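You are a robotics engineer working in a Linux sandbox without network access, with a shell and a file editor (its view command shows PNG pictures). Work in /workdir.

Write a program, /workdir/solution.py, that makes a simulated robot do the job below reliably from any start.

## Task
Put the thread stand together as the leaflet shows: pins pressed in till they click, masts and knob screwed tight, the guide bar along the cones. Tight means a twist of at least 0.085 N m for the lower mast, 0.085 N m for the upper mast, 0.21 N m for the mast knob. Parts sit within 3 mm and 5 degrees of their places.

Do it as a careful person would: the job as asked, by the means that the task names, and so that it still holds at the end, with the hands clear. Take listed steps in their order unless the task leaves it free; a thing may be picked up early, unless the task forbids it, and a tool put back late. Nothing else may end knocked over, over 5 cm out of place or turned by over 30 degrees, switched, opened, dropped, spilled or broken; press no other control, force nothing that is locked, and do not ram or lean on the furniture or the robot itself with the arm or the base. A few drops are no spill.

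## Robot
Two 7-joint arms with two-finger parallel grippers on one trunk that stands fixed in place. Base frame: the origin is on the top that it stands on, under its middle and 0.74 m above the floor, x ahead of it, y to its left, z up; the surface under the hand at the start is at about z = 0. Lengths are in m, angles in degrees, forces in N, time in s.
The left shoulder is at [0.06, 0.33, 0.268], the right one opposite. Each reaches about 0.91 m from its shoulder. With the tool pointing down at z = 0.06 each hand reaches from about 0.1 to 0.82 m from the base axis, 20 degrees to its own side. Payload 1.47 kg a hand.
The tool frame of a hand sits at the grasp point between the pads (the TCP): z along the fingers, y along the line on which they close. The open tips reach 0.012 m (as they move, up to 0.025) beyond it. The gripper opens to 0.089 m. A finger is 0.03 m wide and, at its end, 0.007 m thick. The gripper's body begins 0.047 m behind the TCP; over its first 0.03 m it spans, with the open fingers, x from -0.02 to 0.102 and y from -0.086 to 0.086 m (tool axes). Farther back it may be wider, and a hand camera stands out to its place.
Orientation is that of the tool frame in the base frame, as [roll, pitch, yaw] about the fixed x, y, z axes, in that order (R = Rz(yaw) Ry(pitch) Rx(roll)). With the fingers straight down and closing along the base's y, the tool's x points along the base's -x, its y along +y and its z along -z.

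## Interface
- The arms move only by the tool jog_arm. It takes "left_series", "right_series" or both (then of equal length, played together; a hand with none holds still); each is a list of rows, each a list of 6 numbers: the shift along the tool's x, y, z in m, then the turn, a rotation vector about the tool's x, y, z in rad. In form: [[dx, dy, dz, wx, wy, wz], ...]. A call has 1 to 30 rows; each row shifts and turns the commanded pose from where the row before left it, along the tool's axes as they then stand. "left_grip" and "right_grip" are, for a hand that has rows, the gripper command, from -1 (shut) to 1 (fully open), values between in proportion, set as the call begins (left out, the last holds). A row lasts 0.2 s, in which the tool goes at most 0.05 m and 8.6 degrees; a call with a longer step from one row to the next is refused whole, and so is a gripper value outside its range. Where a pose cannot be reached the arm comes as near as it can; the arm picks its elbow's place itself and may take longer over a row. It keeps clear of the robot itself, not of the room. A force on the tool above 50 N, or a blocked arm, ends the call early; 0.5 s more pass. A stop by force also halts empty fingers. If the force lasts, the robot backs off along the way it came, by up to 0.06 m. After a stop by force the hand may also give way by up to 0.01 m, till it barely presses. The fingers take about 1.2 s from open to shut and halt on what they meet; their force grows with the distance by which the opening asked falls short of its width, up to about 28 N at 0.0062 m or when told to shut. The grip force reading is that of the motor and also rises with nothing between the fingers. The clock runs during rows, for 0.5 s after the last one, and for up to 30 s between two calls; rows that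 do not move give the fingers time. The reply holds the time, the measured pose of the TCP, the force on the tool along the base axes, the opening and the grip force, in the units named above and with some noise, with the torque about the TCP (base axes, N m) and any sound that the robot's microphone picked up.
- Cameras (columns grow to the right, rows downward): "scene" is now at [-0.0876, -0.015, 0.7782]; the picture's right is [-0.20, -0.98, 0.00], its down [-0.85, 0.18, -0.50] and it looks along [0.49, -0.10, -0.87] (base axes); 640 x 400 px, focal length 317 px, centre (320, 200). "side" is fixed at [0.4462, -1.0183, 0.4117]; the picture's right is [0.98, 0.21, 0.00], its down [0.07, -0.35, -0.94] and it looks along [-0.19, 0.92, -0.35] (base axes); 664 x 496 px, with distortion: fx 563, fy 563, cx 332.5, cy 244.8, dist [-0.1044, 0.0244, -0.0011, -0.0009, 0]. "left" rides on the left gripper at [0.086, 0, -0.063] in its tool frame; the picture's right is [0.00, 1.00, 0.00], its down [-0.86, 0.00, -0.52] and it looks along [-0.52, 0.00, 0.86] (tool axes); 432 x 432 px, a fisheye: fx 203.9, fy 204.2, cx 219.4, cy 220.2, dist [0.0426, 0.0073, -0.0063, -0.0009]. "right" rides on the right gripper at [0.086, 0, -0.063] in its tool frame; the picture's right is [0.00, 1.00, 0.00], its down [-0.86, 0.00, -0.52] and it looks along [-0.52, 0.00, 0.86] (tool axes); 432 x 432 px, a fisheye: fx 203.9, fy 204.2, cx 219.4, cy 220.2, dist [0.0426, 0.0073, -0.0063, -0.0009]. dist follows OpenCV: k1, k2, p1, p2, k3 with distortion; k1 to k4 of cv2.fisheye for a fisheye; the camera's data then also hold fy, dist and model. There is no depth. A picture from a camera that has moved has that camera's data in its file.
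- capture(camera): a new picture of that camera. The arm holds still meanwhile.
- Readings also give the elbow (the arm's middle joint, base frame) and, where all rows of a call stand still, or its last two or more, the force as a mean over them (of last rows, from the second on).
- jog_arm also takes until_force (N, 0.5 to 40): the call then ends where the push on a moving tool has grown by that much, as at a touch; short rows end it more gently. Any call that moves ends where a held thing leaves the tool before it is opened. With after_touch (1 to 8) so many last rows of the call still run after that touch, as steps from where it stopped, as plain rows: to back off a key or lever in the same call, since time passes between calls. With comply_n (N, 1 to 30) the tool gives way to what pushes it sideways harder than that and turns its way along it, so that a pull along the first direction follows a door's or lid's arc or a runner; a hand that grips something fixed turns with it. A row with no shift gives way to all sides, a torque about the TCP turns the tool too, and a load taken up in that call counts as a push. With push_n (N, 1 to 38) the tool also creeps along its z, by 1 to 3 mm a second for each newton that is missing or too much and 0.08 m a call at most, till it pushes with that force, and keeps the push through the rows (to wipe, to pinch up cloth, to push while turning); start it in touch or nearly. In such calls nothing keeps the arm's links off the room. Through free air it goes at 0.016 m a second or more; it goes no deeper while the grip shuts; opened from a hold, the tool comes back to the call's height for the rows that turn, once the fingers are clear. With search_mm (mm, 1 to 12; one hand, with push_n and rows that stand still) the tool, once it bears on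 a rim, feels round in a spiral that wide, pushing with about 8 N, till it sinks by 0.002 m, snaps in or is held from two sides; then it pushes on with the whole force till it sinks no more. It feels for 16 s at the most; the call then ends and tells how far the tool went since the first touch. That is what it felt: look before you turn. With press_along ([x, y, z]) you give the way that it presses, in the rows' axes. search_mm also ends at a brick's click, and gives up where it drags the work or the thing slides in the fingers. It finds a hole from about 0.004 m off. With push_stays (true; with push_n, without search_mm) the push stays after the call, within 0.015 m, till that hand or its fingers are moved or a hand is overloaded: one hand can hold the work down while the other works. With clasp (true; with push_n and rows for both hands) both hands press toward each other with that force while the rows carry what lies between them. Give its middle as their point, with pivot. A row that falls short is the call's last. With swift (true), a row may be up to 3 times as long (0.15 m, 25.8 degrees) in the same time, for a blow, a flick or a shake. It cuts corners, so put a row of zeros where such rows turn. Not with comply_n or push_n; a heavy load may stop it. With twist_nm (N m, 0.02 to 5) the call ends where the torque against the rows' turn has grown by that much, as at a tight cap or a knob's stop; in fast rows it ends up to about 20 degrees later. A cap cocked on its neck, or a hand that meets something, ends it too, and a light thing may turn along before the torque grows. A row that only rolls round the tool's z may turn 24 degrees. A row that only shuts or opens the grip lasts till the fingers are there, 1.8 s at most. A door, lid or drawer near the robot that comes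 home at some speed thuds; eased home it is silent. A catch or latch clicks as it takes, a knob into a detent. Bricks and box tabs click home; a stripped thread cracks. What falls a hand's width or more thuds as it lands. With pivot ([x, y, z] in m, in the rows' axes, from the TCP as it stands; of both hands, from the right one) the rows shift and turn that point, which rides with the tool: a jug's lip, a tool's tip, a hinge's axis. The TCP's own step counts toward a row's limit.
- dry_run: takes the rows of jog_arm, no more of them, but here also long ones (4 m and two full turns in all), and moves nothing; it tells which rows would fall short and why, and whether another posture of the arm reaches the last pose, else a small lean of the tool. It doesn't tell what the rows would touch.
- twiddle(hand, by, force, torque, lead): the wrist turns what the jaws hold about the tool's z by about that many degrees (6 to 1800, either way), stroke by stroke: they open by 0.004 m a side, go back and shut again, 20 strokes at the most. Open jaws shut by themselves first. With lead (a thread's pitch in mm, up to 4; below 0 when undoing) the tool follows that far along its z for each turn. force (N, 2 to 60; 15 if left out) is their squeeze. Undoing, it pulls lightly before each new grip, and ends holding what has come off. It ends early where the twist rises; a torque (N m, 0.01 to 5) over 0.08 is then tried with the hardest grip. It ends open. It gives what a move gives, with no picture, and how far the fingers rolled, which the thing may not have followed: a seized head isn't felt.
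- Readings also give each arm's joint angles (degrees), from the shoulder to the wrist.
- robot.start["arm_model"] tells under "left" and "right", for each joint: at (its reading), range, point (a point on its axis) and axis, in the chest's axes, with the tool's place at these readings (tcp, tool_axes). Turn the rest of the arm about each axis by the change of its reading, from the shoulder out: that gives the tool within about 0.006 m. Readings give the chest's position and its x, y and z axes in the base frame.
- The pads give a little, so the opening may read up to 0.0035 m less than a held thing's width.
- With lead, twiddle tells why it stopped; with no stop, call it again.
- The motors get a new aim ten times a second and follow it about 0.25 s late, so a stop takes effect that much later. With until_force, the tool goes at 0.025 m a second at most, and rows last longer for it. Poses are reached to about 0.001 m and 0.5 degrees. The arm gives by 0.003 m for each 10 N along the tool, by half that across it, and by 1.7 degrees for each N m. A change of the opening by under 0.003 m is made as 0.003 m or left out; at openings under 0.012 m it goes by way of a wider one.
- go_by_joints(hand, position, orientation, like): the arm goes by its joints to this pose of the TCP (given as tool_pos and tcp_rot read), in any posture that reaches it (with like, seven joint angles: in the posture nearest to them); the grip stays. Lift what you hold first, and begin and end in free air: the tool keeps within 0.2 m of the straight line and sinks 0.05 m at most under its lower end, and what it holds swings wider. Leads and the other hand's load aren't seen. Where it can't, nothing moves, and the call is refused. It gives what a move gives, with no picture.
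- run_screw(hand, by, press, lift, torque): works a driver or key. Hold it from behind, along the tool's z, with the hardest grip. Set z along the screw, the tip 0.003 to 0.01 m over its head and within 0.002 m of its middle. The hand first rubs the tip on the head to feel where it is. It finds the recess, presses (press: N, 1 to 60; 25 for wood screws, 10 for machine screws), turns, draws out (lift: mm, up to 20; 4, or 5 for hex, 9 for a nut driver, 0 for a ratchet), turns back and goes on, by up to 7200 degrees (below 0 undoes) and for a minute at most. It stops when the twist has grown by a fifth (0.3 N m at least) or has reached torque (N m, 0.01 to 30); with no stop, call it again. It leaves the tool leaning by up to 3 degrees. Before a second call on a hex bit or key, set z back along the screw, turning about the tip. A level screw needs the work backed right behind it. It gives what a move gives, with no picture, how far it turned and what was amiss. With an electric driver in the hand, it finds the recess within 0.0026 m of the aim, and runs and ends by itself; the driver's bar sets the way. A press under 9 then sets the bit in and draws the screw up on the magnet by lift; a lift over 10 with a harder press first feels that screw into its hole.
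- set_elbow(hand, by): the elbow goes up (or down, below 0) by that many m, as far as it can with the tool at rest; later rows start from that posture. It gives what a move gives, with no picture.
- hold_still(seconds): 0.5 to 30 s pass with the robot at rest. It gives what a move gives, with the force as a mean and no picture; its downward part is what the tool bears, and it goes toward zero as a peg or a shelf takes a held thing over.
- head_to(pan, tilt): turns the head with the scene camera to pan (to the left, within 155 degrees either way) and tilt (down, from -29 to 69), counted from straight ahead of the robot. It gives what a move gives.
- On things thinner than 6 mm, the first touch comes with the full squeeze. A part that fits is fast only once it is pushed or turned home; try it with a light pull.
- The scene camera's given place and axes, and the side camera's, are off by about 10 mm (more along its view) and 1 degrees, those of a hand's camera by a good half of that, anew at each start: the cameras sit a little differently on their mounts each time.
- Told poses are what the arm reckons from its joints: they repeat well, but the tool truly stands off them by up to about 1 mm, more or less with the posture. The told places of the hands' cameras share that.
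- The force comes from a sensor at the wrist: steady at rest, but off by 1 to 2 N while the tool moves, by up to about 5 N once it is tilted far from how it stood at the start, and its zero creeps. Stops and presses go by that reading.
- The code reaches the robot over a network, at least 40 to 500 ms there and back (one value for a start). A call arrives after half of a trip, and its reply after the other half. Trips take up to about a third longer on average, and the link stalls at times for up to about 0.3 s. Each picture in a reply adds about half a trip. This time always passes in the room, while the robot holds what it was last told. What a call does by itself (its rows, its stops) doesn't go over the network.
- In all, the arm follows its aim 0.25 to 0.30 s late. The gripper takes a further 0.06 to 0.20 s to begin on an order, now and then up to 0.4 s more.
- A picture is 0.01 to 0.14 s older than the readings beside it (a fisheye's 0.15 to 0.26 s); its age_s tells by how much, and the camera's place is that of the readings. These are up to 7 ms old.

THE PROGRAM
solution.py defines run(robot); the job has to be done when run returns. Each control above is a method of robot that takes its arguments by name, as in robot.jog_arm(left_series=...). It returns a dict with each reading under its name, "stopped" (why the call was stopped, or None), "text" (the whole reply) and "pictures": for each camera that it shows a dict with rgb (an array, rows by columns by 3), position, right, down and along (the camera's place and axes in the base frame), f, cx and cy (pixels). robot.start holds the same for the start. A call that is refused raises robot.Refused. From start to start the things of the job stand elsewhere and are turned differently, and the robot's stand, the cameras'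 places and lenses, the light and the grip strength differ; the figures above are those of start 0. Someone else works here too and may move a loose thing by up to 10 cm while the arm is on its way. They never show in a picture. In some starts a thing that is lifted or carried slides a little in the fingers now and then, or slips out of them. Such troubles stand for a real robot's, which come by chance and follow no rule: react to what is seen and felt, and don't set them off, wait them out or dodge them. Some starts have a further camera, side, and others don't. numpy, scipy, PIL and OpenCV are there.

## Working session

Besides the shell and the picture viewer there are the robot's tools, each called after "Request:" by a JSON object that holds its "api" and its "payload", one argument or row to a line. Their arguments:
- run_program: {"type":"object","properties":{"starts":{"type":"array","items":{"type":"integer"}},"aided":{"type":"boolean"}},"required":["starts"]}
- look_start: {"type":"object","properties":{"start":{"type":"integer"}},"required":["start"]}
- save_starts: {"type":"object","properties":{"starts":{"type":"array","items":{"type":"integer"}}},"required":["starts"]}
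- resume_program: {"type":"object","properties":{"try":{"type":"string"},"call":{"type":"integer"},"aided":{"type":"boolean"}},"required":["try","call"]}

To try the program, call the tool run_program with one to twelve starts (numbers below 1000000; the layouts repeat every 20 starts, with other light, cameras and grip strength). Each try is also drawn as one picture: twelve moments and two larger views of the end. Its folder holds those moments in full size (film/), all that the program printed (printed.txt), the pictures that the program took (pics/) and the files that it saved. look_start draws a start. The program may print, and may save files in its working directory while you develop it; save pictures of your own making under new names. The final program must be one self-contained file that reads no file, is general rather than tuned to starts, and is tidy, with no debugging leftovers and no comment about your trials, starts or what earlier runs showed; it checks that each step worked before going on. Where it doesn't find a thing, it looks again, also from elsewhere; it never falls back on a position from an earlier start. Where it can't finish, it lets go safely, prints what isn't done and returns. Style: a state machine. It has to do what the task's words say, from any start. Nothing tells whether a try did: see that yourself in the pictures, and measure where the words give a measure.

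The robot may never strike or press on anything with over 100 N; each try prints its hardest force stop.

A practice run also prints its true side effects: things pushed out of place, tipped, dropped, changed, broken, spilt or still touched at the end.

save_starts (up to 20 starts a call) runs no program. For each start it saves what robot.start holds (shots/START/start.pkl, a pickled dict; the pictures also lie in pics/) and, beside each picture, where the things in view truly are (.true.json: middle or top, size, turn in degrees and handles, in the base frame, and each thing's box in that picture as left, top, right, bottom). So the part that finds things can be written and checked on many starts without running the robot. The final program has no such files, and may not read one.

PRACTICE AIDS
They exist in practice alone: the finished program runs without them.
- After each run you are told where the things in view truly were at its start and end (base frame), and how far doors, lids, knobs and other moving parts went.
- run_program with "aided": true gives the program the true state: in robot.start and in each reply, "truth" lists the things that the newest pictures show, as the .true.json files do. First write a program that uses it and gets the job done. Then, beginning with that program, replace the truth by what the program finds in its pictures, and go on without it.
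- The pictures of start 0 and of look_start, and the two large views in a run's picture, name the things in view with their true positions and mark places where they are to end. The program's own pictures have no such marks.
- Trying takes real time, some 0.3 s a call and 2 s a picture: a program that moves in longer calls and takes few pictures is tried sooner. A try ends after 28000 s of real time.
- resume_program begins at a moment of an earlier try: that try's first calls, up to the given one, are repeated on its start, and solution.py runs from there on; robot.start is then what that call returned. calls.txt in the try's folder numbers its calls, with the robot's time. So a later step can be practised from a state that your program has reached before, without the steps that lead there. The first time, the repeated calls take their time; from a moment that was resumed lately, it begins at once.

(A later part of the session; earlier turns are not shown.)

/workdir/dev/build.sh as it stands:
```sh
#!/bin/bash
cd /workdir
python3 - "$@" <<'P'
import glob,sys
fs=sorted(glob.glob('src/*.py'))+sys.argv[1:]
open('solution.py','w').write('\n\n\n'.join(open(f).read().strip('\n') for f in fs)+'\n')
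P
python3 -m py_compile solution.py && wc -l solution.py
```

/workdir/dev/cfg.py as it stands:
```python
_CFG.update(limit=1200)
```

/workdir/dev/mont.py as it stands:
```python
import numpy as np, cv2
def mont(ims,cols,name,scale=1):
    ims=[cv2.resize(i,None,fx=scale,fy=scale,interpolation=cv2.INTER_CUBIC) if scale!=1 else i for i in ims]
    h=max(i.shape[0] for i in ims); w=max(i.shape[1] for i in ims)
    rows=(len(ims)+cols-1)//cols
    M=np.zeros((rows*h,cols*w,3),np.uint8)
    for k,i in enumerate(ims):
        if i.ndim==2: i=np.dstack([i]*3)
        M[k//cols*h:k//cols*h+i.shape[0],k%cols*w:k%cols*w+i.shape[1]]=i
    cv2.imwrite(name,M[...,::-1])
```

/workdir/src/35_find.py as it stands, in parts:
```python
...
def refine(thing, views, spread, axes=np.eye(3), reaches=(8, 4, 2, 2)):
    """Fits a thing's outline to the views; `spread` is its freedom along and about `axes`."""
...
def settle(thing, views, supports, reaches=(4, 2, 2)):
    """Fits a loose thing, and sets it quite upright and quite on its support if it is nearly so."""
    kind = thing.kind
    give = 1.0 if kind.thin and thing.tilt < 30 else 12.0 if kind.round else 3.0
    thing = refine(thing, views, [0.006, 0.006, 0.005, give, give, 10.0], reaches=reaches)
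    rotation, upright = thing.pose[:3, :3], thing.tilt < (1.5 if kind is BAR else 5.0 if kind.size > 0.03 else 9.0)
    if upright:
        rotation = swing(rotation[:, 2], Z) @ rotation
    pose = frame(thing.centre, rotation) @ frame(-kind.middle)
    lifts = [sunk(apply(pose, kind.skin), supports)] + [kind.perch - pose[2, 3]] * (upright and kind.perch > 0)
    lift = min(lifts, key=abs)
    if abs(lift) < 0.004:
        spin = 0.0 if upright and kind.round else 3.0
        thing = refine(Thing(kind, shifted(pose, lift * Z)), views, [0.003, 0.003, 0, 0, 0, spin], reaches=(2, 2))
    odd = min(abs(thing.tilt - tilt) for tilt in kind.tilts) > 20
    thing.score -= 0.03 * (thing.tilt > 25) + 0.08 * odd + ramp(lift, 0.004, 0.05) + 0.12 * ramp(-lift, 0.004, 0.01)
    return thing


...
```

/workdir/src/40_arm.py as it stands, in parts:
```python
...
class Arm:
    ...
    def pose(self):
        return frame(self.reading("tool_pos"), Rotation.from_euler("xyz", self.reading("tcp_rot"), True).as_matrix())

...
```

```bash
cd /workdir && cat src/50_cell.py
```

```text
# ---------------------------------------------------------------- the table and the moves over it

LIKELY = 0.55  # a thing that scores this much is taken to be there
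CRUISE = 0.135  # over every loose part


class Table:
    """What is known to stand on the table, and the moves and looks that keep clear of it."""

    def __init__(self, robot):
        self.robot = robot
        readings = dict(robot.start)
        self.arms = [Arm(robot, name, readings) for name in ("right", "left")]
        self.out = list(self.arms)  # the arms that are not parked
        self.robot_parts = [Thing(COLUMN, frame(arm.foot)) for arm in self.arms] + [Thing(POST, frame(-0.03 * X))]
        self.base = np.eye(4)
        self.leaflet = Thing(UNSEEN, np.eye(4))
        self.boards, self.racks, self.loose, self.fitted = [], [], [], []
        self.missed = []  # sightings at which the fingers found nothing

    @property
    def supports(self):
        return [Thing(SLAB, self.base)] + self.boards

    def obstacles(self, but=None):
        things = [self.leaflet, Thing(STAND, self.base)] + self.robot_parts + self.racks + self.loose + self.fitted
        return [thing for thing in things if thing is not but]

    def lay_bys(self, part):
        """(cost, point) for some level spots between the robot and the leaflet with room for a part."""
        obstacles, patch = self.obstacles(but=part), np.vstack([Drum.RING * (part.kind.size + 0.008), 0 * Z])
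        spots = []
        for x, y in itertools.product(np.arange(-0.38, 0.39, 0.02), np.arange(-0.12, 0.21, 0.02)):
            spot = apply(self.base, (x, y, 0.0))
            levels = ground(spot + patch, self.supports)
            if spot[0] > 0.12 and np.ptp(levels) == 0 and levels[0] < BASE_TOP:
                spot[2] = levels[0]
                room = clearance(spot[None] + 0.01 * Z, obstacles, 0.2) - part.kind.size
                ease = min(abs(gap(spot, arm.foot) - 0.34) for arm in self.arms)
                if room > 0.015:
                    spots.append((2 - 20 * min(room, 0.1) + 6 * ease + gap(spot, part.centre), spot))
        kept = []
        for cost, spot in sorted(spots, key=lambda entry: entry[0]):
            if all(gap(spot, other) > 0.08 for _, other in kept):
                kept.append((cost, spot))
        return kept[:4]

    # -- moving

    def way(self, arm, start, goal, points, but=None):
        """Waypoints for the tool, with these points riding on it, that pass over everything between."""
        near = step_between(start, goal)
        if np.linalg.norm(near[:3]) < 0.02 and np.linalg.norm(near[3:]) < 0.2:
            return [goal]
        obstacles = [thing for thing in self.obstacles(but) if thing not in self.robot_parts]
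        for floor in (CRUISE, 0.16, 0.2, 0.25, 0.3):
            up, over = (shifted(pose, Z * max(0.0, floor - apply(pose, points)[:, 2].min())) for pose in (start, goal))
            swept = np.vstack([apply(pose, points) for pose in arm.route([over], 0.02, 12, up)])
            if clearance(swept, obstacles, 0.015) >= 0.015 and swept[:, 2].min() > floor - 0.02:
                break
        return [up, over, goal]

    def free_way(self, arm, goal):
        return self.way(arm, arm.pose, goal, arm.bulk)

    def park(self, arm):
        for angle in (55, 35, 75):
            way = self.free_way(arm, arm.facing(arm.foot + 0.3 * heading(angle * arm.side) + 0.33 * Z, 0))
            if arm.reaches(way):
                break
        arm.move(*way, exact=False)
        self.out.remove(arm)

    def make_room(self, arm):
        """Parks the other arm."""
        for other in [other for other in self.out if other is not arm]:
            self.park(other)

    def go(self, arm, way, **options):
        self.make_room(arm)
        self.out = [arm]
        arm.move(*way, rest=2, **options)

    # -- looking

    def look_at(self, arm, point, roll):
        """A view from about this point, or None if the arm cannot get there."""
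        self.make_room(arm)
        outward = flat(point - arm.foot)
        for push, lift in itertools.product((0.0, 0.06), (0.0, 0.05, 0.12)):
            pose = arm.facing(point + unit(outward) * (max(0.0, 0.2 - gap(point, arm.foot)) + push) + lift * Z, roll)
            points = apply(pose, arm.bulk)
            if clearance(points, self.obstacles()) > 0.02 and points[:, 2].min() > CRUISE:
                way = self.free_way(arm, pose)
                if arm.reaches(way):
                    self.go(arm, way, opening=None if len(arm.cargo) else OPEN, exact=False)
                    return arm.look()
        return None

    def look_round(self, arm, shots):
        """Views for (point, roll) pairs, taken in the order that is nearest for the wrist."""
        if abs(shots[-1][1] - arm.roll(arm.pose)) < abs(shots[0][1] - arm.roll(arm.pose)):
            shots = shots[::-1]
        return [view for view in (self.look_at(arm, *shot) for shot in shots) if view]

    def views_of(self, point, height, arm=None):
        """Views of a spot from three sides, by the arm that is best placed."""
        arms = sorted(self.arms, key=lambda arm: abs(gap(point, arm.foot) - 0.33) - 0.08 * (arm in self.out))
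        views = []
        for arm in [arm] if arm else arms:
            if len(views) < 2:
                views += self.look_round(arm, [(flat(point) + Z * height, roll) for roll in (-100, 0, 100)])
        return views

    def overview(self):
        """Finds the base and the leaflet, roughly, with the head camera."""
        for head in (None, (0, 62), (-25, 55), (25, 55), (0, 45)):
            if head:
                self.robot.head_to(pan=head[0], tilt=head[1])
            view = View(self.robot.capture(camera="scene")["pictures"]["scene"])
            base = spot_base(view)
            if base is not None:
                view.correct(np.eye(4), colour_cast([view], base))
                sheet = spot_flat(LEAFLET, [view], apply(base, -0.28 * Y), 0.3, turns(base, 30, 30))
                if sheet:
                    self.base, self.leaflet = base, Thing(EASEL, sheet.pose)
                    return
        raise Setback("the base and the leaflet are not in sight")

    def calibrate(self, arm):
        """Calibrates an arm's camera on the base; returns the base's pose and the views."""
        centre, views = flat(self.base[:3, 3]), []
        for rolls in ((-105, -35, 35, 105), (70, 0, -70)):
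            views += self.look_round(arm, [(centre - 0.03 * heading(bearing(centre - arm.foot) + roll) + Z * z, roll)
                                           for roll, z in zip(rolls, itertools.cycle((0.22, 0.165)))])
            if len(views) > 2:
                base, mount, share = calibrate(views, self.base)
                if share > 0.65:
                    arm.mount, arm.tint = mount, colour_cast(views, base)
                    for view in views:
                        view.correct(arm.mount, arm.tint)
                    return base, views
        raise Setback(f"the {arm.name} camera does not make out the base")

    def place_leaflet(self, views):
        sheet = refine(Thing(LEAFLET, self.leaflet.pose), views, [0.02, 0.02, 0, 0, 0, 3], reaches=(16, 12, 8, 5, 2, 2))
        if sheet.score > 0.4:
            self.leaflet = Thing(EASEL, sheet.pose)

    def mask(self, view, things):
        for thing in things:
            view.blank(apply(thing.pose, thing.kind.corners))
        return view

    def base_stands(self, view):
        """Whether a view shows the base where it is thought to be."""
        slab = Thing(SLAB, self.base)
        score, share = agreement(slab, self.mask(view, self.fitted))
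        return not share or score > max(0.6, refine(slab, [view], [0.003, 0.003, 0, 0, 0, 1]).score - 0.1)

    def find_base(self, arm):
        """Finds the base anew, with what is on it."""
        views = self.views_of(self.base[:3, 3], 0.24, arm)
        slab = spot_flat(SLAB, views, self.base[:3, 3], 0.3, turns(self.base, 45))
        if slab is None:
            raise Setback("the base is not in sight")
        for reaches in (None, (3, 2, 2)):
            if reaches:
                slab = refine(slab, [self.mask(view, self.fitted) for view in views], [0.002, 0.002, 0, 0, 0, 1], reaches=reaches)
            for thing in self.fitted:
                thing.pose = slab.pose @ inverse(self.base) @ thing.pose
            self.base = slab.pose

    def could_be(self, thing):
        """Whether there is room for a thing where it seems to be."""
        sideways, ahead, _ = apply(inverse(self.leaflet.pose), flat(thing.centre))
        if abs(sideways) < 0.21 and -0.14 < ahead < 0:
            return False
        if sum(other.kind is thing.kind and gap(other.centre, thing.centre) < 0.015 for other in self.missed) > 1:
            return False
        core = thing.centre + (apply(thing.pose, thing.kind.corners[::5]) - thing.centre) * 0.4
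        others = self.robot_parts + self.fitted + self.loose
        return all(np.mean(other.distance(core) < 0.002) < 0.3 for other in others
                   if gap(other.centre, thing.centre) < other.kind.size + thing.kind.size)

    def spot(self, kind, views, centre, reach, tilts):
        """Likely things of a kind round a spot that are not known yet, the best first."""
        rough = [thing for tilt in tilts for thing in search(
            kind, views, centre, reach, kind.perch if kind.perch and not tilt else 0.004, [tilt], self.could_be)]
        if gap(centre, self.base[:3, 3]) < reach + 0.1 and reach < 0.3 or kind is BAR and reach < 0.3:
            rough += search(kind, views, centre, reach, 0.004 if kind is BAR else BASE_TOP, tilts, self.could_be)
        found = [settle(thing, views, self.supports, (4, 2, 2) if kind.thin else (8, 4, 2, 2)) for thing in rough]
        return [thing for thing in distinct(list(filter(self.could_be, found)), 0.025) if thing.score > LIKELY]

    def survey(self):
        """Calibrates both cameras and notes what lies on either side of the base."""
        for arm in self.arms[::-1]:
            self.park(arm)
        self.overview()
        views, bases = [], []
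        for arm, spots in zip(self.arms, (((-0.24, -0.03), (-0.38, -0.1)), ((0.24, -0.05), (0.34, 0.05)))):
            base, more = self.calibrate(arm)
            if not bases:
                self.leaflet.pose = shifted(self.leaflet.pose, base[:3, 3] - self.base[:3, 3])
            self.base, bases, views = base, bases + [base], views + more
            self.place_leaflet(views)
            near, far = (apply(self.base, (*spot, 0.2)) for spot in spots)
            views += self.look_round(arm, [(near, roll) for roll in (-100, 0, 100)])
            views += self.look_round(arm, [(far + 0.04 * Z, roll) for roll in (-60, 60)])
        self.base = bases[0] @ twisted(step_between(*bases) / 2)
        self.place_leaflet(views)
        for side, board, kinds in ((1, PIN_BOARD, (HOLDER, CUSHION, PIN)),
                                   (-1, CONE_BOARD, (*CONES, BAR, UPPER_MAST, KNOB, LOWER_MAST))):
            centre = apply(self.base, (0.3 * side, -0.03, 0))
            nearest = sorted(views, key=lambda view: gap(view.eye, centre))[:7]
            self.boards += filter(None, [spot_flat(board, nearest, centre, 0.25, turns(self.base, 10))])
            for kind in kinds:
                found = self.spot(kind, nearest, centre, 0.3, kind.tilts[:1 if kind.thin else None])
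                self.loose += found[:3 if kind in (PIN, HOLDER) else 1]
        self.racks = ([Thing(RACK, frame(pin.pose[:3, 3], self.base[:3, :3])) for pin in self.loose if pin.kind is PIN]
                      + [Thing(RESTS, bar.pose) for bar in self.loose if bar.kind is BAR])

    def study(self, step, point, height=0.165):
        """Looks at a spot from three sides; returns the likeliest new part for the step there, or None."""
        views = self.views_of(point, height)
        found = self.spot(step.kind, views, point, height * 0.95, step.kind.tilts) if views else []
        seated = Thing(step.kind, step.seat(self.base, step.rests))
        if views and gap(point, seated.centre) < 0.1:
            seated = refine(seated, views, [0.001, 0.001, 0.003, 0.5, 0.5, 3.0], reaches=(4, 2, 2))
            if seated.score > max([LIKELY] + [thing.score - 0.1 for thing in found]):
                return seated
        return found[0] if found else None

    def hunt(self, step, point):
        """Looks for a step's part at a point first, then all over the table."""
        spots = [apply(self.base, (x, y, 0)) for x in (-0.5, -0.25, 0.0, 0.25, 0.5) for y in (-0.15, 0.1)]
        for spot, height in [(point, 0.165)] + [(spot, 0.26) for spot in sorted(spots, key=lambda p: gap(p, point))]:
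            thing = self.study(step, spot, height)
            if thing and (height > 0.2 or gap(thing.centre, spot) > 0.08):
                thing = self.study(step, thing.centre)
            if thing:
                return thing
        return None
```

```bash
cd /workdir && cat src/60_job.py dev/spy.py dev/lg.sh dev/load.py
```

```text
# ---------------------------------------------------------------- the job

class State(Enum):
    SURVEY = auto()  # calibrate the cameras and note where things are
    NEXT = auto()  # take up the leaflet's next step
    FIND = auto()  # look for its part
    PLAN = auto()  # choose an arm, a grasp and a way to put the part down
    PICK = auto()
    SET_DOWN = auto()  # where the part can be taken in a better way
    CARRY = auto()  # to over its seat
    LOCATE = auto()  # find the base anew
    FIT = auto()  # put the part on or in
    FASTEN = auto()  # press or screw it home
    CHECK = auto()  # let go and look
    RECOVER = auto()  # after a setback
    REVIEW = auto()  # look over the finished stand
    STOP = auto()


class Job:
    TRIES = 10  # setbacks allowed in one step
    HOVER = 0.04  # a carried part waits this far over what takes it, in case it has slid

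    def __init__(self, robot):
        self.robot, self.table, self.steps = robot, Table(robot), leaflet_steps()
        self.step = self.arm = self.grasp = self.place = self.trouble = self.failed_in = None
        self.part = None  # the thing that the step is about
        self.last_seen = None  # where to look for it first
        self.to_seat = self.just_seen = self.base_located = False
        self.ruled_out = []  # (arm, tool pose) that proved out of reach in this step
        self.setbacks = self.reviews = 0

    def run(self):
        state = State.SURVEY
        while state is not State.STOP:
            try:
                state = getattr(self, state.name.lower())()
            except (Setback, self.robot.Refused) as trouble:
                self.trouble, self.failed_in, self.setbacks = trouble, state, self.setbacks + 1
                state = State.STOP if self.step is None or self.setbacks > self.TRIES else State.RECOVER
        self.finish()

    # -- the held part

    @property
    def holding(self):
        return self.arm is not None and len(self.arm.cargo) > 0

    def held(self):
        return Thing(self.step.kind, self.arm.pose @ self.grasp.hold)

    def foot_height(self):
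        return self.held().pose[2, 3]

    def over_seat(self, height):
        """The tool pose that has the held part upright over its seat, its foot at this height."""
        seat, part = self.step.seat(self.table.base, height), (self.place @ self.grasp.hold)[:3, :3]
        rotation = swing(part[:, 2], Z) @ part
        if not self.step.kind.round:
            rotation = turn(Z, wrap(2 * (bearing(seat[:3, 0]) - bearing(rotation[:, 0]))) / 2) @ rotation
        return frame(seat[:3, 3], rotation) @ inverse(self.grasp.hold)

    def gripped(self):
        return self.arm.opening > 0.55 * self.grasp.width

    def bring(self, goal):
        """Carries the part to a tool pose, and corrects the grasp by what the hand camera shows there."""
        table, arm = self.table, self.arm
        table.go(arm, table.way(arm, arm.pose, goal, arm.cargo, self.part))
        if not self.gripped():
            raise Setback("the part is not in the hand")
        view, tool, expected = arm.look(), arm.pose, self.held()
        slides = [way * length for way in (tool[:3, 2], -Z)[:1 + (self.grasp.lean > 5)]
                  for length in np.arange(-0.004, 0.04, 0.002)]
        guesses = [rate(Thing(expected.kind, shifted(expected.pose, slide)), [view]) for slide in slides]
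        best = max(guesses, key=lambda thing: thing.score - 3 * np.linalg.norm(thing.centre - expected.centre))
        seen = refine(best, [view], [0.0015, 0.0003, 0.003, 0.2, 1.5, 0.2], tool[:3, :3], (3, 2, 2))
        if seen.score > 0.45:
            self.grasp.hold = inverse(tool) @ seen.pose
        return table.mask(view, [self.held()])

    def let_go(self):
        self.arm.grip(self.grasp.opening)
        self.arm.cargo = self.arm.cargo[:0]
        self.arm.move(self.grasp.before(self.arm.pose), rest=2, exact=False)

    def forget_part(self):
        self.table.loose = [thing for thing in self.table.loose if thing is not self.part]

    def note_part(self, thing):
        self.forget_part()
        self.part, self.last_seen = thing, thing.centre
        self.table.loose.append(thing)

    def complete(self):
        self.forget_part()
        self.step.part = Thing(self.step.kind, self.step.seat(self.table.base, self.step.home))
        self.table.fitted.append(self.step.part)
        return State.NEXT

    # -- the states

    def survey(self):
        self.table.survey()
        return State.NEXT

    def next(self):
        self.step = next((step for step in self.steps if not step.part), None)
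        if self.step is None:
            return State.REVIEW
        self.setbacks, self.ruled_out, self.just_seen = 0, [], False
        seat = self.step.seat(self.table.base, 0.0)[:3, 3]
        known = [thing for thing in self.table.loose if thing.kind is self.step.kind]
        self.part = min(known, key=lambda thing: gap(thing.centre, seat) - thing.score, default=None)
        self.last_seen = self.part.centre if self.part else seat
        if self.part and self.part.tilt < 25 and self.part.kind is not KNOB:
            return State.PLAN
        return State.FIND

    def find(self):
        self.forget_part()
        thing = self.table.hunt(self.step, self.last_seen)
        if thing is None:
            self.trouble = f"no {self.step.kind.name} is to be seen"
            return State.STOP
        self.note_part(thing)
        self.just_seen = True
        if self.step.holds(thing, self.table.base) and not self.step.needs_force:
            return self.complete()
        return State.PLAN

    def plan(self):
        plan = Planner(self.table, self.step, self.part, self.ruled_out).best()
        self.arm, self.grasp, self.place, self.to_seat = plan.arm, plan.grasp, plan.place, plan.to_seat
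        return State.PICK

    def sight(self):
        """The part's pose as the hand camera shows it just before the grasp."""
        part, view = self.part, self.arm.look()
        slide = np.array([0.004, 0.004, 0, 0, 0, 3.0 * (part.lying or not part.kind.round)])
        seen = refine(part, [view], slide, reaches=(5, 3, 2))
        if seen.score < LIKELY - 0.1 or gap(seen.centre, part.centre) > 0.006:
            if not self.just_seen:
                raise Setback("the part is not where it was")
            return part.pose
        if part.views:
            seen = refine(settle(part, part.views + (view,), self.table.supports), [view], slide / 3, reaches=(3, 2))
        rotation = swing(part.pose[:3, 2], seen.pose[:3, 2]) @ part.pose[:3, :3] if part.kind.round else seen.pose[:3, :3]
        return frame(seen.centre, rotation) @ frame(-part.kind.middle)

    def pick(self):
        table, arm, grasp = self.table, self.arm, self.grasp
        table.go(arm, table.free_way(arm, grasp.before(grasp.pose)), opening=grasp.opening)
        pose = self.sight()
        grasp.pose = pose @ inverse(grasp.hold)
        grasp.pose = shifted(grasp.pose, Z * max(0.0, sunk(apply(grasp.pose, gripper_points(grasp.width)), table.supports) + 0.001))
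        arm.move(grasp.pose @ frame(Z * (0.022 - grasp.backoff)))
        if arm.feel(grasp.pose, 6.0) > 0.005:
            table.missed.append(self.part)
            raise Setback("something is in the fingers' way")
        grasp.hold = inverse(arm.pose) @ pose
        arm.grip(0.0)
        if abs(arm.opening - grasp.width + 0.001) > 0.005:
            table.missed.append(self.part)
            self.let_go()
            raise Setback("the fingers did not close on the part")
        arm.cargo, arm.heard, self.base_located = grasp.load(self.step.kind), "", False
        if self.step.holds(self.part, table.base):
            return State.FASTEN
        arm.move(shifted(arm.pose, 0.02 * Z))
        return State.CARRY if self.to_seat else State.SET_DOWN

    def set_down(self):
        self.bring(shifted(self.place, self.HOVER * Z))
        self.arm.feel(shifted(self.place, -0.003 * Z), 3.0)
        self.note_part(self.held())
        self.let_go()
        return State.FIND

    def carry(self):
        view = self.bring(self.over_seat(self.step.meets + self.HOVER))
        return State.FIT if self.base_located or self.table.base_stands(view) else State.LOCATE

    def locate(self):
        self.table.find_base(self.arm)
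        self.base_located = True
        return State.CARRY

    def fit(self):
        arm, step = self.arm, self.step
        if step.kind is PIN:
            arm.feel(self.over_seat(step.meets - 0.003), 2.0)
            arm.seek(4, 15)
        else:
            entered = max(step.meets - 0.008, step.rests - 0.002)
            arm.feel(self.over_seat(entered), 3.0)
            if self.foot_height() > max(entered, step.rests) + 0.0018:
                arm.seek(5, 9)
            if self.foot_height() > step.rests + 0.001:
                arm.feel(self.over_seat(step.rests - 0.003), 6.0)
            if self.foot_height() > step.rests + 0.003:
                raise Setback("the part does not go on")
        if not self.gripped():
            raise Setback("the part is not in the hand")
        if not step.needs_force:
            return State.CHECK
        if self.grasp.lean < 10:
            return State.FASTEN
        self.note_part(Thing(step.kind, step.seat(self.table.base, step.rests)))
        self.just_seen = False
        self.let_go()
        return State.PLAN

    def fasten(self):
        arm, step = self.arm, self.step
        if step.kind is PIN:
            arm.press(38)
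            on_collar = arm.pose[2, 3] - tip_reach(arm.opening) < step.home + 0.0165
            if "snap" not in arm.heard and not on_collar:
                raise Setback("the pin did not click")
            return State.CHECK
        arm.cargo, tight = arm.cargo[:0], False
        self.last_seen = step.seat(self.table.base, 0.0)[:3, 3]
        for _ in range(6):
            rolled, tight = arm.screw(step.torque)
            step.rolled += rolled
            if tight:
                return State.CHECK
        raise Setback("the thread does not tighten")

    def check(self):
        table, step = self.table, self.step
        self.let_go()
        home = Thing(step.kind, step.seat(table.base, step.home))
        self.last_seen = home.centre
        if step.kind is not PIN:
            seen = refine(home, [self.arm.look()], [0.001, 0.001, 0.002, 1, 1, 3 * (not step.kind.round)], reaches=(5, 3, 2))
            if seen.score < LIKELY - 0.1 or not step.holds(seen, table.base):
                raise Setback("the part is not in its place")
        return self.complete()

    def recover(self):
        arm = self.arm
        if "fell short" in str(self.trouble) and arm:
            self.ruled_out.append((arm, self.place if self.holding else self.grasp.pose))
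        if self.holding and self.gripped():
            arm.move(shifted(arm.pose, 0.03 * Z), exact=False)
            if self.to_seat and self.setbacks % 3 and "fell short" not in str(self.trouble):
                return State.CARRY if self.base_located else State.LOCATE
            self.place, self.to_seat = self.grasp.pose, False
            return State.SET_DOWN
        if self.holding:
            arm.cargo, self.last_seen = arm.cargo[:0], arm.pose[:3, 3]
        if self.failed_in in (State.PICK, State.FIT, State.FASTEN):
            arm.move(self.grasp.before(arm.pose), exact=False)
        return State.FIND

    def review(self):
        return State.STOP

    def finish(self):
        """Puts down what is still held, takes the hands away and tells what is left to do."""
        try:
            if self.holding and self.gripped():
                self.arm.feel(shifted(self.arm.pose, -self.held().bottom * Z), 3.0)
                self.let_go()
            for arm in list(self.table.out):
                self.table.park(arm)
        except (Setback, self.robot.Refused):
            pass
        left = [step.name for step in self.steps if not step.part]
        print(f"Not done: {', '.join(left)} ({self.trouble})" if left else "The thread stand is together.")


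def run(robot):
    Job(robot).run()
import pickle as _pk, time as _tm, traceback as _tb
_run = run
_CFG = dict(stop_after=None, survey_only=False)
try: exec(open('/workdir/dev/cfg.py').read())
except FileNotFoundError: pass
def run(robot):
    log = open('log.txt', 'w'); rec = dict(pics=[], states=[]); t0 = _tm.time(); S = dict(clock=0., truth=robot.start.get('truth'), state='')
    def P(*a): print('%6.1f' % S['clock'], *a, file=log, flush=True)
    mm = lambda v: np.round(np.asarray(v, float) * 1000, 1).tolist()
    names = {'pin': 'cone pin', 'holder': 'cone holder', 'pincushion': 'stand pincushion', 'knob': 'mast knob'}
    def versus(th):
        nm = names.get(th.kind.name, 'quilting thread cone' if 'cone' in th.kind.name else th.kind.name)
        c = [t for t in (S['truth'] or []) if t['name'] == nm]
        s = '%s %.2f at %s tilt %.0f' % (th.kind.name, th.score, mm(th.centre), th.tilt)
        if c:
            t = min(c, key=lambda t: np.linalg.norm(th.centre - t['centre'])); s += ' ERR %s truetilt %s' % (mm(th.centre - t['centre']), t['tilt'])
        return s
    class Proxy:
        start = robot.start; Refused = robot.Refused
        def __getattr__(s, name):
            def call(**k):
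                try: r = getattr(robot, name)(**k)
                except robot.Refused as e: P('   REFUSED', name, str(e)[:200]); raise
                S['clock'] = r.get('clock') or S['clock']; S['n'] = S.get('n', 0) + (name != 'dry_run')
                if name == 'capture':
                    S['truth'] = r.get('truth') or S['truth']; p = dict(r['pictures'][k['camera']]); arm = [a for a in job.table.arms if a.name == k['camera']]
                    p.update(cam=k['camera'], truth=r.get('truth'), state=S['state'], step=job.step and job.step.name, clock=S['clock'])
                    if arm: p.update(tool=arm[0].pose, opening=arm[0].opening, hold=job.grasp and job.grasp.hold.copy(), part=job.part and job.part.pose.copy(), base=job.table.base, loose=[(t.kind.name, t.pose) for t in job.table.loose], fitted=[(t.kind.name, t.pose) for t in job.table.fitted])
                    rec['pics'].append(p); P('   pic', len(rec['pics']) - 1, k['camera'], 'call', S['n'])
                elif name == 'dry_run':
                    if 'fall short' in r['text']: P('   dry:', r['text'][:150].replace('hand would fall short', '').replace('\n', ' '))
                else:
                    h = k.get('hand') or ('left' if 'left_series' in k else 'right'); o = {a: (b if not isinstance(b, list) else len(b)) for a, b in k.items() if a != 'hand'}
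                    x = {a[:12]: str(b).replace('stopped in ','').replace(' hand)',')').replace('the force on the tool changed by as much as was asked','touch').split('; the comm')[0][:90] for a, b in r.items() if not (a.startswith(('left', 'right', 'chest', 'head', 'stopped in', 'stops so')) or a in ('text', 'clock', 'truth', 'pictures')) and b is not None}
                    if name != 'head_to' and (x or len(o) > 1) and (x or S['state'] not in ('survey', 'find')): P('   ', name[:3], h[0], ' '.join('%s=%s' % (a.split('_')[-1], round(b, 2)) for a, b in o.items()), '->', mm(r[h + '_tool_pos']), 'F', r[h + '_force'], 'w', r[h + '_grip_width'], 'q7', r[h + '_joint angles'][6], x or '', ('foot %.1f' % (1000 * (frame(r[h + '_tool_pos'], Rotation.from_euler('xyz', r[h + '_tcp_rot'], True).as_matrix()) @ job.grasp.hold)[2, 3])) if job.holding else '')
                return r
            return call
    job = Job(Proxy())
    def hook(name):
        f = getattr(job, name)
        def g():
            S['state'] = name; t = _tm.process_time()
            if S['clock'] > _CFG.get('limit', 1e9): return State.STOP
            P(name.upper(), job.step.name if job.step else '', 'call', S.get('n', 0))
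            try: r = f()
            except Setback as e: P('  SETBACK', e); S.setdefault('sb', []).append('%s/%s: %s' % (job.step and job.step.name, name, 'DROP' if 'left the tool' in str(e) else str(e)[-24:])); raise
            if name == 'survey':
                P('  base', mm(job.table.base[:2, 3]), round(bearing(job.table.base[:3, 0]), 2), 'boards', [(round(b.score, 2), mm(apply(inverse(job.table.base), b.centre)[:2])) for b in job.table.boards]); rec['base'] = job.table.base; rec['boards'] = [b.pose for b in job.table.boards]
                S['truth'] = list({(t['name'], tuple(t['centre'])): t for p in rec['pics'] for t in p['truth'] or []}.values())
                for th in job.table.loose: P('  ', versus(th))
                if _CFG['survey_only']: return State.STOP
            if name == 'locate': P('  base', mm(job.table.base[:2, 3]), round(bearing(job.table.base[:3, 0]), 2))
            if name == 'find' and r is not State.STOP: P('  found', versus(job.part))
            if name == 'plan': P('  ' + ('ASIDE ' if not job.to_seat else '') + 'plan %s lean %.0f slant %.0f roll %.0f->%.0f w %.1f cost %.2f cpu %.1f' % (job.arm.name, job.grasp.lean, between(job.grasp.pose[:3, 2], -Z), job.arm.roll(job.grasp.pose), job.arm.roll(job.place), job.grasp.width * 1000, job.grasp.cost, _tm.process_time() - t))
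            if name == 'next' and job.step and job.step.name == _CFG['stop_after']: return State.STOP
            return r
        setattr(job, name, g)
    for st in State:
        if st is not State.STOP: hook(st.name.lower())
    _refine = globals()['refine']
    def spy_refine(th, views, *a, **k):
        r = _refine(th, views, *a, **k)
        import sys
        if sys._getframe(1).f_code.co_name in ('bring', 'check', 'review', 'sight', 'inspect'): P('   fit:', versus(r), 'moved', mm(r.centre - th.centre))
        return r
    globals()['refine'] = spy_refine
    try:
        if 'script' in _CFG: _CFG['script'](job, P)
        else: job.run()
    except Exception: P(_tb.format_exc()); print(_tb.format_exc()[-400:])
    finally:
        rec['cal'] = {a.name: (rec.get('base'), a.mount, a.tint) for a in job.table.arms}; rec['leaflet'] = job.table.leaflet.pose
        _pk.dump(rec, open('rec.pkl', 'wb')); print('sim %.0f real %.0f cpu %.0f' % (S['clock'], _tm.time() - t0, _tm.process_time()), '; '.join(S.get('sb', [])[:8]))
#!/bin/bash
# lg.sh RUN FROM_PATTERN N : compact log
sed -n "/$2/,\$p" /workdir/runs/$1/log.txt | grep -v "pic \|dry:\|grip=1.0" | sed "s/, 'stops so far': '[^']*'//; s/{'stops so far': '[^']*'}//; s/series=/r/; s/ q7 [-0-9.]*//; s/  */ /g; s/'//g; s/, /,/g; s/it sank and bears again,or is held from two sides/sank/" | cut -c1-${4:-170} | head -${3:-60}
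import glob,pickle,sys,json,time
sys.path.insert(0,'/workdir/dev')
from mont import mont
for _f in sorted(glob.glob('/workdir/src/*.py')): exec(compile(open(_f).read(),_f,'exec'))
np.set_printoptions(precision=2,suppress=True,linewidth=200)
def truths(n):
    T={}
    for f in glob.glob(f'/workdir/shots/{n%20}/pics/*.true.json'):
        d=json.load(open(f)); d=d if isinstance(d,list) else d.get('things',d.get('truth',[]))
        for t in d: T[(t['name'],tuple(t['centre']))]=t
    return list(T.values())
def dots(im,px,col,scale):
    for q in px:
        if np.all(np.abs(q)<5000): cv2.circle(im,tuple(((q+.5)*scale-.5).round().astype(int).tolist()),1,col,-1)
def big(v,scale): return cv2.resize(np.clip(v.rgb,0,255).astype(np.uint8),None,fx=scale,fy=scale,interpolation=cv2.INTER_CUBIC)
def draw(im,v,th,scale,col=(255,0,0)):
    p,t,c=outline(th,v); dots(im,v.project(apply(th.pose,p)),col,scale)
    for h in facing_spots(th,v): dots(im,v.project(apply(th.pose,h[1])),(0,255,255),scale)
def crop(v,th,n=240,col=(255,0,0),grow=1.35):
    c=th.centre; look=unit(c-v.eye); side=unit(np.cross(look,Z)); up=np.cross(side,look); half=th.kind.size*grow
    g=np.linspace(-half,half,n); G=c+g[None,:,None]*side-g[:,None,None]*up; px=v.project(G)
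    im=np.clip(sample(v.rgb,px)*(0.6+0.4*sample(v.clear,px))[...,None],0,255).astype(np.uint8)
    def put(P,col):
        d=apply(th.pose,P)-v.eye; d=d/(d@look)[:,None]*np.linalg.norm(c-v.eye)
        dots(im,np.c_[d@side+half,half-d@up]/(2*half)*(n-1),col,1)
    put(outline(th,v)[0],col)
    for h in facing_spots(th,v): put(h[1],(0,255,255))
    return im
NAMES={'cone pin':[PIN],'cone holder':[HOLDER],'stand pincushion':[CUSHION],'lower mast':[LOWER_MAST],'upper mast':[UPPER_MAST],'quilting thread cone':list(CONES),'guide bar':[BAR],'mast knob':[KNOB]}
def survey_views(st,C):
    P=pickle.load(open(f'/workdir/runs/012_start{st}/pics.pkl','rb')); V=[]
    for p in P[:16]:
        v=View(p,*C[st,p['cam']][1:]); v.clear[340:]=0; v.clear[250:,:150]=0; v.clear[250:,285:]=0; V.append(v)
    return V,P
_R={}
def rec(run):
    if run not in _R: _R[run]=pickle.load(open(f'/workdir/runs/{run}/rec.pkl','rb'))
    return _R[run]
def view(R,i):
    p=R['pics'][i]; b,m,t=R['cal'][p['cam']]; v=View(p,m,t)
    for box in fingers(p['opening']) + [HOUSING[0], Box((-22, 22), (-70, 70), (-80, -50))]:
        v.blank(apply(p['tool'], box.skin(0.02)))
    return v
def true_thing(p,kind,near=None):
    nm=[k for k,v in NAMES.items() if kind in v][0]; c=[t for t in p['truth'] if t['name']==nm]
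    if not c: return None
    t=min(c,key=lambda t:np.linalg.norm(np.array(t['centre'])-near)) if near is not None else c[0]
    return Thing(kind,frame(np.array(t['centre'])-kind.middle))
```

```bash
cd /workdir && python3 - <<'P'
import re
s=open('src/35_find.py').read()
s=s.replace('''    give = 1.0 if kind.thin and thing.tilt < 30 else 12.0 if kind.round else 3.0
    thing = refine(thing, views, [0.006, 0.006, 0.005, give, give, 10.0], reaches=reaches)
''','''    if kind.round:
        give = 1.0 if kind.thin and thing.tilt < 30 else 12.0
        thing = refine(thing, views, [0.006, 0.006, 0.005, give, give, 10.0], reaches=reaches)
    else:
        thing = refine(thing, views, [0.008, 0.006, 0.005, 0.0, 2.0, 10.0], thing.pose[:3, :3], reaches)
''')
open('src/35_find.py','w').write(s)
P
echo "_CFG.update(limit=1800)" > dev/cfg.py; dev/build.sh dev/spy.py
```

```text
1745 solution.py
```

Request:
{"api": "run_program", "payload": {
  "starts": [0,6,10,13,16,19],
  "aided": true
}}

```text
start 0: the program ran to its end; ended at 789 s after 360 calls; force stops 0; side effects: stand cone2 is still touched; stand upper is still touched; picture: runs/015_start0/film.png
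truly, at the start (base frame, m): thread stand base middle [0.253, -0.08, 0.017], turned -97.0 degrees; cone holder middle [0.216, 0.298, 0.026], turned 168.0 degrees; quilting thread cone middle [0.348, -0.398, 0.058], turned 82.0 degrees; cone holder middle [0.311, 0.224, 0.026], turned -171.0 degrees; quilting thread cone middle [0.428, -0.514, 0.022], turned 87.0 degrees; cone holder middle [0.389, 0.052, 0.023], turned -25.0 degrees; quilting thread cone middle [0.424, -0.206, 0.022], turned -34.0 degrees; stand pincushion middle [0.254, 0.099, 0.027], turned -133.0 degrees; guide bar middle [0.166, -0.361, 0.022], turned -97.0 degrees; cone pin middle [0.387, 0.242, 0.053], turned -97.0 degrees; cone pin middle [0.379, 0.177, 0.053], turned -97.0 degrees; cone pin middle [0.371, 0.113, 0.053], turned -97.0 degrees; lower mast middle [0.245, -0.285, 0.067], turned -97.0 degrees; upper mast middle [0.225, -0.454, 0.06], turned -97.0 degrees; mast knob middle [0.233, -0.339, 0.019], turned 171.0 degrees; thread stand leaflet middle [0.56, -0.139, 0.133], turned -94.0 degrees
truly, at the end (base frame, m): thread stand base middle [0.253, -0.08, 0.017], turned -97.0 degrees; cone holder middle [0.209, -0.16, 0.041], turned 162.0 degrees; quilting thread cone middle [0.229, 0.008, 0.076], turned 164.0 degrees; cone holder middle [0.218, -0.075, 0.041], turned 136.0 degrees; quilting thread cone middle [0.218, -0.074, 0.076], turned 45.0 degrees; cone holder middle [0.229, 0.009, 0.041], turned -47.0 degrees; quilting thread cone middle [0.204, -0.158, 0.155], turned 22.0 degrees; stand pincushion middle [0.283, -0.165, 0.039], turned -144.0 degrees; guide bar middle [0.166, -0.361, 0.022], turned -97.0 degrees; cone pin middle [0.208, -0.16, 0.051], turned -162.0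 degrees; cone pin middle [0.218, -0.075, 0.051], turned -133.0 degrees; cone pin middle [0.228, 0.009, 0.051], turned -120.0 degrees; lower mast middle [0.297, -0.085, 0.079], turned -75.0 degrees; upper mast middle [0.226, -0.454, 0.06], turned -96.0 degrees; mast knob middle [0.233, -0.339, 0.019], turned 171.0 degrees; cone board middle [0.253, -0.372, 0.011], turned -97.0 degrees
Not done: blue cone, upper mast, guide bar, knob (row 8 steps farther than a row can; nothing moved)
sim 789 real 1876 cpu 100 right pin/fasten: the pin did not click; blue cone/fit:  is now the measured one

start 6: the program ran to its end; ended at 858 s after 395 calls; force stops 5, the hardest at 76 N; side effects: none; picture: runs/015_start6/film.png
truly, at the start (base frame, m): thread stand base middle [0.26, -0.154, 0.017], turned -92.0 degrees; cone holder middle [0.109, 0.195, 0.018], turned 55.0 degrees; quilting thread cone middle [0.387, -0.427, 0.058], turned -6.0 degrees; cone holder middle [0.417, 0.087, 0.023], turned 9.0 degrees; quilting thread cone middle [0.434, -0.637, 0.022], turned 36.0 degrees; cone holder middle [0.219, 0.042, 0.026], turned -92.0 degrees; quilting thread cone middle [0.4, -0.348, 0.058], turned 115.0 degrees; stand pincushion middle [0.308, 0.034, 0.027], turned -133.0 degrees; guide bar middle [0.199, -0.443, 0.022], turned -92.0 degrees; cone pin middle [0.365, 0.178, 0.053], turned -92.0 degrees; cone pin middle [0.363, 0.113, 0.053], turned -92.0 degrees; cone pin middle [0.361, 0.048, 0.053], turned -92.0 degrees; lower mast middle [0.272, -0.36, 0.067], turned -92.0 degrees; upper mast middle [0.267, -0.529, 0.06], turned -92.0 degrees; mast knob middle [0.241, -0.609, 0.011], turned 11.0 degrees; thread stand leaflet middle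 [0.572, -0.144, 0.133], turned -90.0 degrees
truly, at the end (base frame, m): thread stand base middle [0.264, -0.236, 0.021], turned -86.0 degrees; cone holder middle [0.109, 0.195, 0.018], turned 55.0 degrees; quilting thread cone middle [0.388, -0.434, 0.058], turned -4.0 degrees; cone holder middle [0.419, 0.088, 0.023], turned 9.0 degrees; quilting thread cone middle [0.434, -0.637, 0.022], turned 36.0 degrees; cone holder middle [0.22, 0.043, 0.026], turned -92.0 degrees; quilting thread cone middle [0.399, -0.355, 0.058], turned 117.0 degrees; stand pincushion middle [0.309, 0.034, 0.027], turned -133.0 degrees; guide bar middle [0.217, -0.268, 0.029], turned 78.0 degrees; cone pin middle [0.235, -0.321, 0.058], turned -143.0 degrees; cone pin middle [0.305, -0.238, 0.031], turned -126.0 degrees; cone pin middle [0.222, -0.33, 0.039], turned -100.0 degrees; lower mast middle [0.267, -0.495, 0.016], turned -11.0 degrees; upper mast middle [0.272, -0.543, 0.06], turned -87.0 degrees; mast knob middle [0.241, -0.609, 0.011], turned 11.0 degrees; cone board middle [0.29, -0.458, 0.011], turned -90.0 degrees
Not done: right pin, left holder, middle holder, right holder, pincushion, lower mast, red cone, yellow cone, blue cone, upper mast, guide bar, knob (stopped in row 2 (right hand): the force on the tool passed its limit at 76 N (the readings are from after the stop); the commanded pose is now the measured one)
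sim 858 real 2033 cpu 181 right pin/fasten:  is now the measured one; right pin/locate: DROP; right pin/carry:  is now the measured one; right pin/fasten: the pin did not click; right pin/locate: DROP; right pin/fasten:  is now the measured one; right pin/set_down: DROP; right pin/pick: id not close on the part

start 10: the program ran to its end; ended at 1033 s after 295 calls; force stops 0; side effects: none; picture: runs/015_start10/film.png
truly, at the start (base frame, m): thread stand base middle [0.272, -0.011, 0.017], turned -88.0 degrees; cone holder middle [0.131, 0.418, 0.018], turned 10.0 degrees; quilting thread cone middle [0.405, -0.192, 0.058], turned 126.0 degrees; cone holder middle [0.304, 0.306, 0.026], turned 104.0 degrees; quilting thread cone middle [0.389, -0.42, 0.058], turned -115.0 degrees; cone holder middle [0.219, 0.183, 0.026], turned -88.0 degrees; quilting thread cone middle [0.478, -0.281, 0.05], turned -94.0 degrees; stand pincushion middle [0.294, 0.209, 0.027], turned 23.0 degrees; guide bar middle [0.227, -0.302, 0.022], turned -88.0 degrees; cone pin middle [0.357, 0.327, 0.053], turned -88.0 degrees; cone pin middle [0.359, 0.262, 0.053], turned -88.0 degrees; cone pin middle [0.361, 0.197, 0.053], turned -88.0 degrees; lower mast middle [0.295, -0.215, 0.067], turned -88.0 degrees; upper mast middle [0.3, -0.385, 0.06], turned -88.0 degrees; mast knob middle [0.275, -0.344, 0.019], turned -174.0 degrees; thread stand leaflet middle [0.523, 0.118, 0.133], turned -88.0 degrees
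truly, at the end (base frame, m): thread stand base middle [0.272, -0.01, 0.017], turned -88.0 degrees; cone holder middle [0.24, -0.096, 0.041], turned -31.0 degrees; quilting thread cone middle [0.235, 0.075, 0.076], turned 126.0 degrees; cone holder middle [0.236, -0.012, 0.041], turned 49.0 degrees; quilting thread cone middle [0.236, -0.012, 0.076], turned -41.0 degrees; cone holder middle [0.234, 0.073, 0.041], turned -99.0 degrees; quilting thread cone middle [0.241, -0.096, 0.076], turned -43.0 degrees; stand pincushion middle [0.315, -0.09, 0.039], turned -4.0 degrees; guide bar middle [0.317, -0.009, 0.209], turned -89.0 degrees; cone pin middle [0.239, -0.096, 0.051], turned -160.0 degrees; cone pin middle [0.237, -0.011, 0.051], turned -131.0 degrees; cone pin middle [0.234, 0.074, 0.051], turned -117.0 degrees; lower mast middle [0.317, -0.009, 0.079], turned -72.0 degrees; upper mast middle [0.317, -0.009, 0.172], turned -27.0 degrees; mast knob middle [0.317, -0.009, 0.224], turned -132.0 degrees; cone board middle [0.315, -0.299, 0.011], turned -88.0 degrees
The thread stand is together.
sim 1032 real 2819 cpu 78

start 13: the program ran to its end; ended at 606 s after 301 calls; force stops 1, the hardest at 50 N; side effects: none; picture: runs/015_start13/film.png
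truly, at the start (base frame, m): thread stand base middle [0.266, -0.101, 0.017], turned -89.0 degrees; cone holder middle [0.168, 0.33, 0.018], turned -56.0 degrees; quilting thread cone middle [0.511, -0.421, 0.022], turned -100.0 degrees; cone holder middle [0.226, 0.169, 0.026], turned -89.0 degrees; quilting thread cone middle [0.491, -0.525, 0.022], turned -125.0 degrees; cone holder middle [0.215, 0.093, 0.026], turned -89.0 degrees; quilting thread cone middle [0.4, -0.275, 0.058], turned 88.0 degrees; stand pincushion middle [0.304, 0.097, 0.027], turned 84.0 degrees; guide bar middle [0.218, -0.392, 0.022], turned -89.0 degrees; cone pin middle [0.355, 0.236, 0.053], turned -89.0 degrees; cone pin middle [0.356, 0.171, 0.053], turned -89.0 degrees; cone pin middle [0.357, 0.106, 0.053], turned -89.0 degrees; lower mast middle [0.286, -0.305, 0.067], turned -89.0 degrees; upper mast middle [0.289, -0.475, 0.06], turned -89.0 degrees; mast knob middle [0.224, -0.555, 0.011], turned 165.0 degrees; thread stand leaflet middle [0.575, -0.1, 0.133], turned -95.0 degrees
truly, at the end (base frame, m): thread stand base middle [0.265, -0.1, 0.017], turned -89.0 degrees; cone holder middle [0.168, 0.33, 0.018], turned -56.0 degrees; quilting thread cone middle [0.511, -0.421, 0.022], turned -100.0 degrees; cone holder middle [0.226, 0.169, 0.026], turned -89.0 degrees; quilting thread cone middle [0.491, -0.525, 0.022], turned -125.0 degrees; cone holder middle [0.227, -0.015, 0.046], turned -96.0 degrees; quilting thread cone middle [0.4, -0.275, 0.058], turned 88.0 degrees; stand pincushion middle [0.304, 0.097, 0.027], turned 84.0 degrees; guide bar middle [0.218, -0.392, 0.022], turned -89.0 degrees; cone pin middle [0.231, -0.185, 0.051], turned -147.0 degrees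; cone pin middle [0.23, -0.1, 0.051], turned -133.0 degrees; cone pin middle [0.228, -0.015, 0.057], turned -117.0 degrees; lower mast middle [0.286, -0.305, 0.067], turned -89.0 degrees; upper mast middle [0.289, -0.475, 0.06], turned -89.0 degrees; mast knob middle [0.224, -0.555, 0.011], turned 165.0 degrees; cone board middle [0.306, -0.39, 0.011], turned -89.0 degrees
Not done: left holder, middle holder, right holder, pincushion, lower mast, red cone, yellow cone, blue cone, upper mast, guide bar, knob (the part does not go on)
sim 606 real 1409 cpu 96 left pin/fasten:  is now the measured one; left holder/fit: the part does not go on; left holder/fit: the part does not go on; left holder/fit: the part does not go on; left holder/fit: the part does not go on; left holder/fit: the part does not go on; left holder/fit: the part does not go on; left holder/fit: the part does not go on

start 16: the program ran to its end; ended at 1521 s after 497 calls; force stops 0; side effects: none; picture: runs/015_start16/film.png
truly, at the start (base frame, m): thread stand base middle [0.259, 0.134, 0.017], turned -103.0 degrees; cone holder middle [0.18, 0.467, 0.018], turned 179.0 degrees; quilting thread cone middle [0.34, -0.162, 0.058], turned -168.0 degrees; cone holder middle [0.284, 0.405, 0.026], turned -103.0 degrees; quilting thread cone middle [0.299, -0.291, 0.058], turned -71.0 degrees; cone holder middle [0.256, 0.334, 0.026], turned -103.0 degrees; quilting thread cone middle [0.35, -0.069, 0.058], turned 6.0 degrees; stand pincushion middle [0.344, 0.374, 0.027], turned -147.0 degrees; guide bar middle [0.144, -0.138, 0.022], turned -103.0 degrees; cone pin middle [0.425, 0.44, 0.053], turned -103.0 degrees; cone pin middle [0.41, 0.377, 0.053], turned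 -103.0 degrees; cone pin middle [0.396, 0.313, 0.053], turned -103.0 degrees; lower mast middle [0.231, -0.07, 0.067], turned -103.0 degrees; upper mast middle [0.193, -0.236, 0.06], turned -103.0 degrees; mast knob middle [0.204, -0.188, 0.019], turned -163.0 degrees; thread stand leaflet middle [0.552, 0.064, 0.133], turned -105.0 degrees
truly, at the end (base frame, m): thread stand base middle [0.259, 0.134, 0.017], turned -103.0 degrees; cone holder middle [0.205, 0.06, 0.041], turned 63.0 degrees; quilting thread cone middle [0.242, 0.225, 0.076], turned -144.0 degrees; cone holder middle [0.225, 0.143, 0.041], turned -175.0 degrees; quilting thread cone middle [0.225, 0.144, 0.076], turned -56.0 degrees; cone holder middle [0.243, 0.225, 0.041], turned -129.0 degrees; quilting thread cone middle [0.205, 0.061, 0.076], turned 1.0 degrees; stand pincushion middle [0.28, 0.046, 0.039], turned 156.0 degrees; guide bar middle [0.302, 0.124, 0.209], turned -104.0 degrees; cone pin middle [0.206, 0.059, 0.051], turned 178.0 degrees; cone pin middle [0.224, 0.142, 0.051], turned -156.0 degrees; cone pin middle [0.243, 0.225, 0.051], turned -134.0 degrees; lower mast middle [0.302, 0.124, 0.079], turned -68.0 degrees; upper mast middle [0.302, 0.124, 0.172], turned -71.0 degrees; mast knob middle [0.302, 0.124, 0.224], turned -150.0 degrees; pin board middle [0.342, 0.392, 0.011], turned -103.0 degrees
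The thread stand is together.
sim 1521 real 3926 cpu 132 right holder/pick: part is not where it was; knob/fit: the part does not go on; knob/fit: the part does not go on; knob/pick: part is not where it was; knob/pick: id not close on the part

start 19: the program ran to its end; ended at 1044 s after 637 calls; force stops 0; side effects: none; picture: runs/015_start19/film.png
truly, at the start (base frame, m): thread stand base middle [0.226, -0.087, 0.017], turned -78.0 degrees; cone holder middle [-0.004, 0.192, 0.018], turned 63.0 degrees; quilting thread cone middle [0.382, -0.302, 0.058], turned -2.0 degrees; cone holder middle [0.186, 0.257, 0.026], turned 106.0 degrees; quilting thread cone middle [0.452, -0.436, 0.058], turned -145.0 degrees; cone holder middle [0.138, 0.093, 0.026], turned -78.0 degrees; quilting thread cone middle [0.387, -0.219, 0.058], turned -171.0 degrees; stand pincushion middle [0.324, 0.168, 0.023], turned -118.0 degrees; guide bar middle [0.236, -0.382, 0.022], turned -78.0 degrees; cone pin middle [0.247, 0.26, 0.053], turned -78.0 degrees; cone pin middle [0.261, 0.197, 0.053], turned -78.0 degrees; cone pin middle [0.275, 0.133, 0.053], turned -78.0 degrees; lower mast middle [0.286, -0.284, 0.067], turned -78.0 degrees; upper mast middle [0.322, -0.45, 0.06], turned -78.0 degrees; mast knob middle [0.302, -0.528, 0.011], turned 90.0 degrees; thread stand leaflet middle [0.544, -0.141, 0.133], turned -73.0 degrees
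truly, at the end (base frame, m): thread stand base middle [0.226, -0.087, 0.017], turned -78.0 degrees; cone holder middle [-0.004, 0.192, 0.018], turned 63.0 degrees; quilting thread cone middle [0.382, -0.302, 0.058], turned -2.0 degrees; cone holder middle [0.186, 0.257, 0.026], turned 106.0 degrees; quilting thread cone middle [0.452, -0.436, 0.058], turned -145.0 degrees; cone holder middle [0.138, 0.093, 0.026], turned -78.0 degrees; quilting thread cone middle [0.387, -0.219, 0.058], turned -171.0 degrees; stand pincushion middle [0.324, 0.168, 0.023], turned -118.0 degrees; guide bar middle [0.236, -0.382, 0.022], turned -78.0 degrees; cone pin middle [0.208, -0.235, 0.021], turned 157.0 degrees; cone pin middle [0.174, -0.012, 0.051], turned -112.0 degrees; cone pin middle [0.191, -0.094, 0.051], turned -111.0 degrees; lower mast middle [0.286, -0.284, 0.067], turned -78.0 degrees; upper mast middle [0.322, -0.45, 0.06], turned -78.0 degrees; mast knob middle [0.302, -0.528, 0.011], turned 90.0 degrees; cone board middle [0.322, -0.363, 0.011], turned -78.0 degrees
Not done: right pin, left holder, middle holder, right holder, pincushion, lower mast, red cone, yellow cone, blue cone, upper mast, guide bar, knob (there is no way to take the pin)
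sim 1028 real 2371 cpu 192 right pin/fasten: the pin did not click; right pin/fasten: the pin did not click; right pin/fasten: the pin did not click; right pin/fasten: the pin did not click; right pin/carry: DROP; right pin/pick: id not close on the part; right pin/plan: s no way to take the pin; right pin/plan: s no way to take the pin
```

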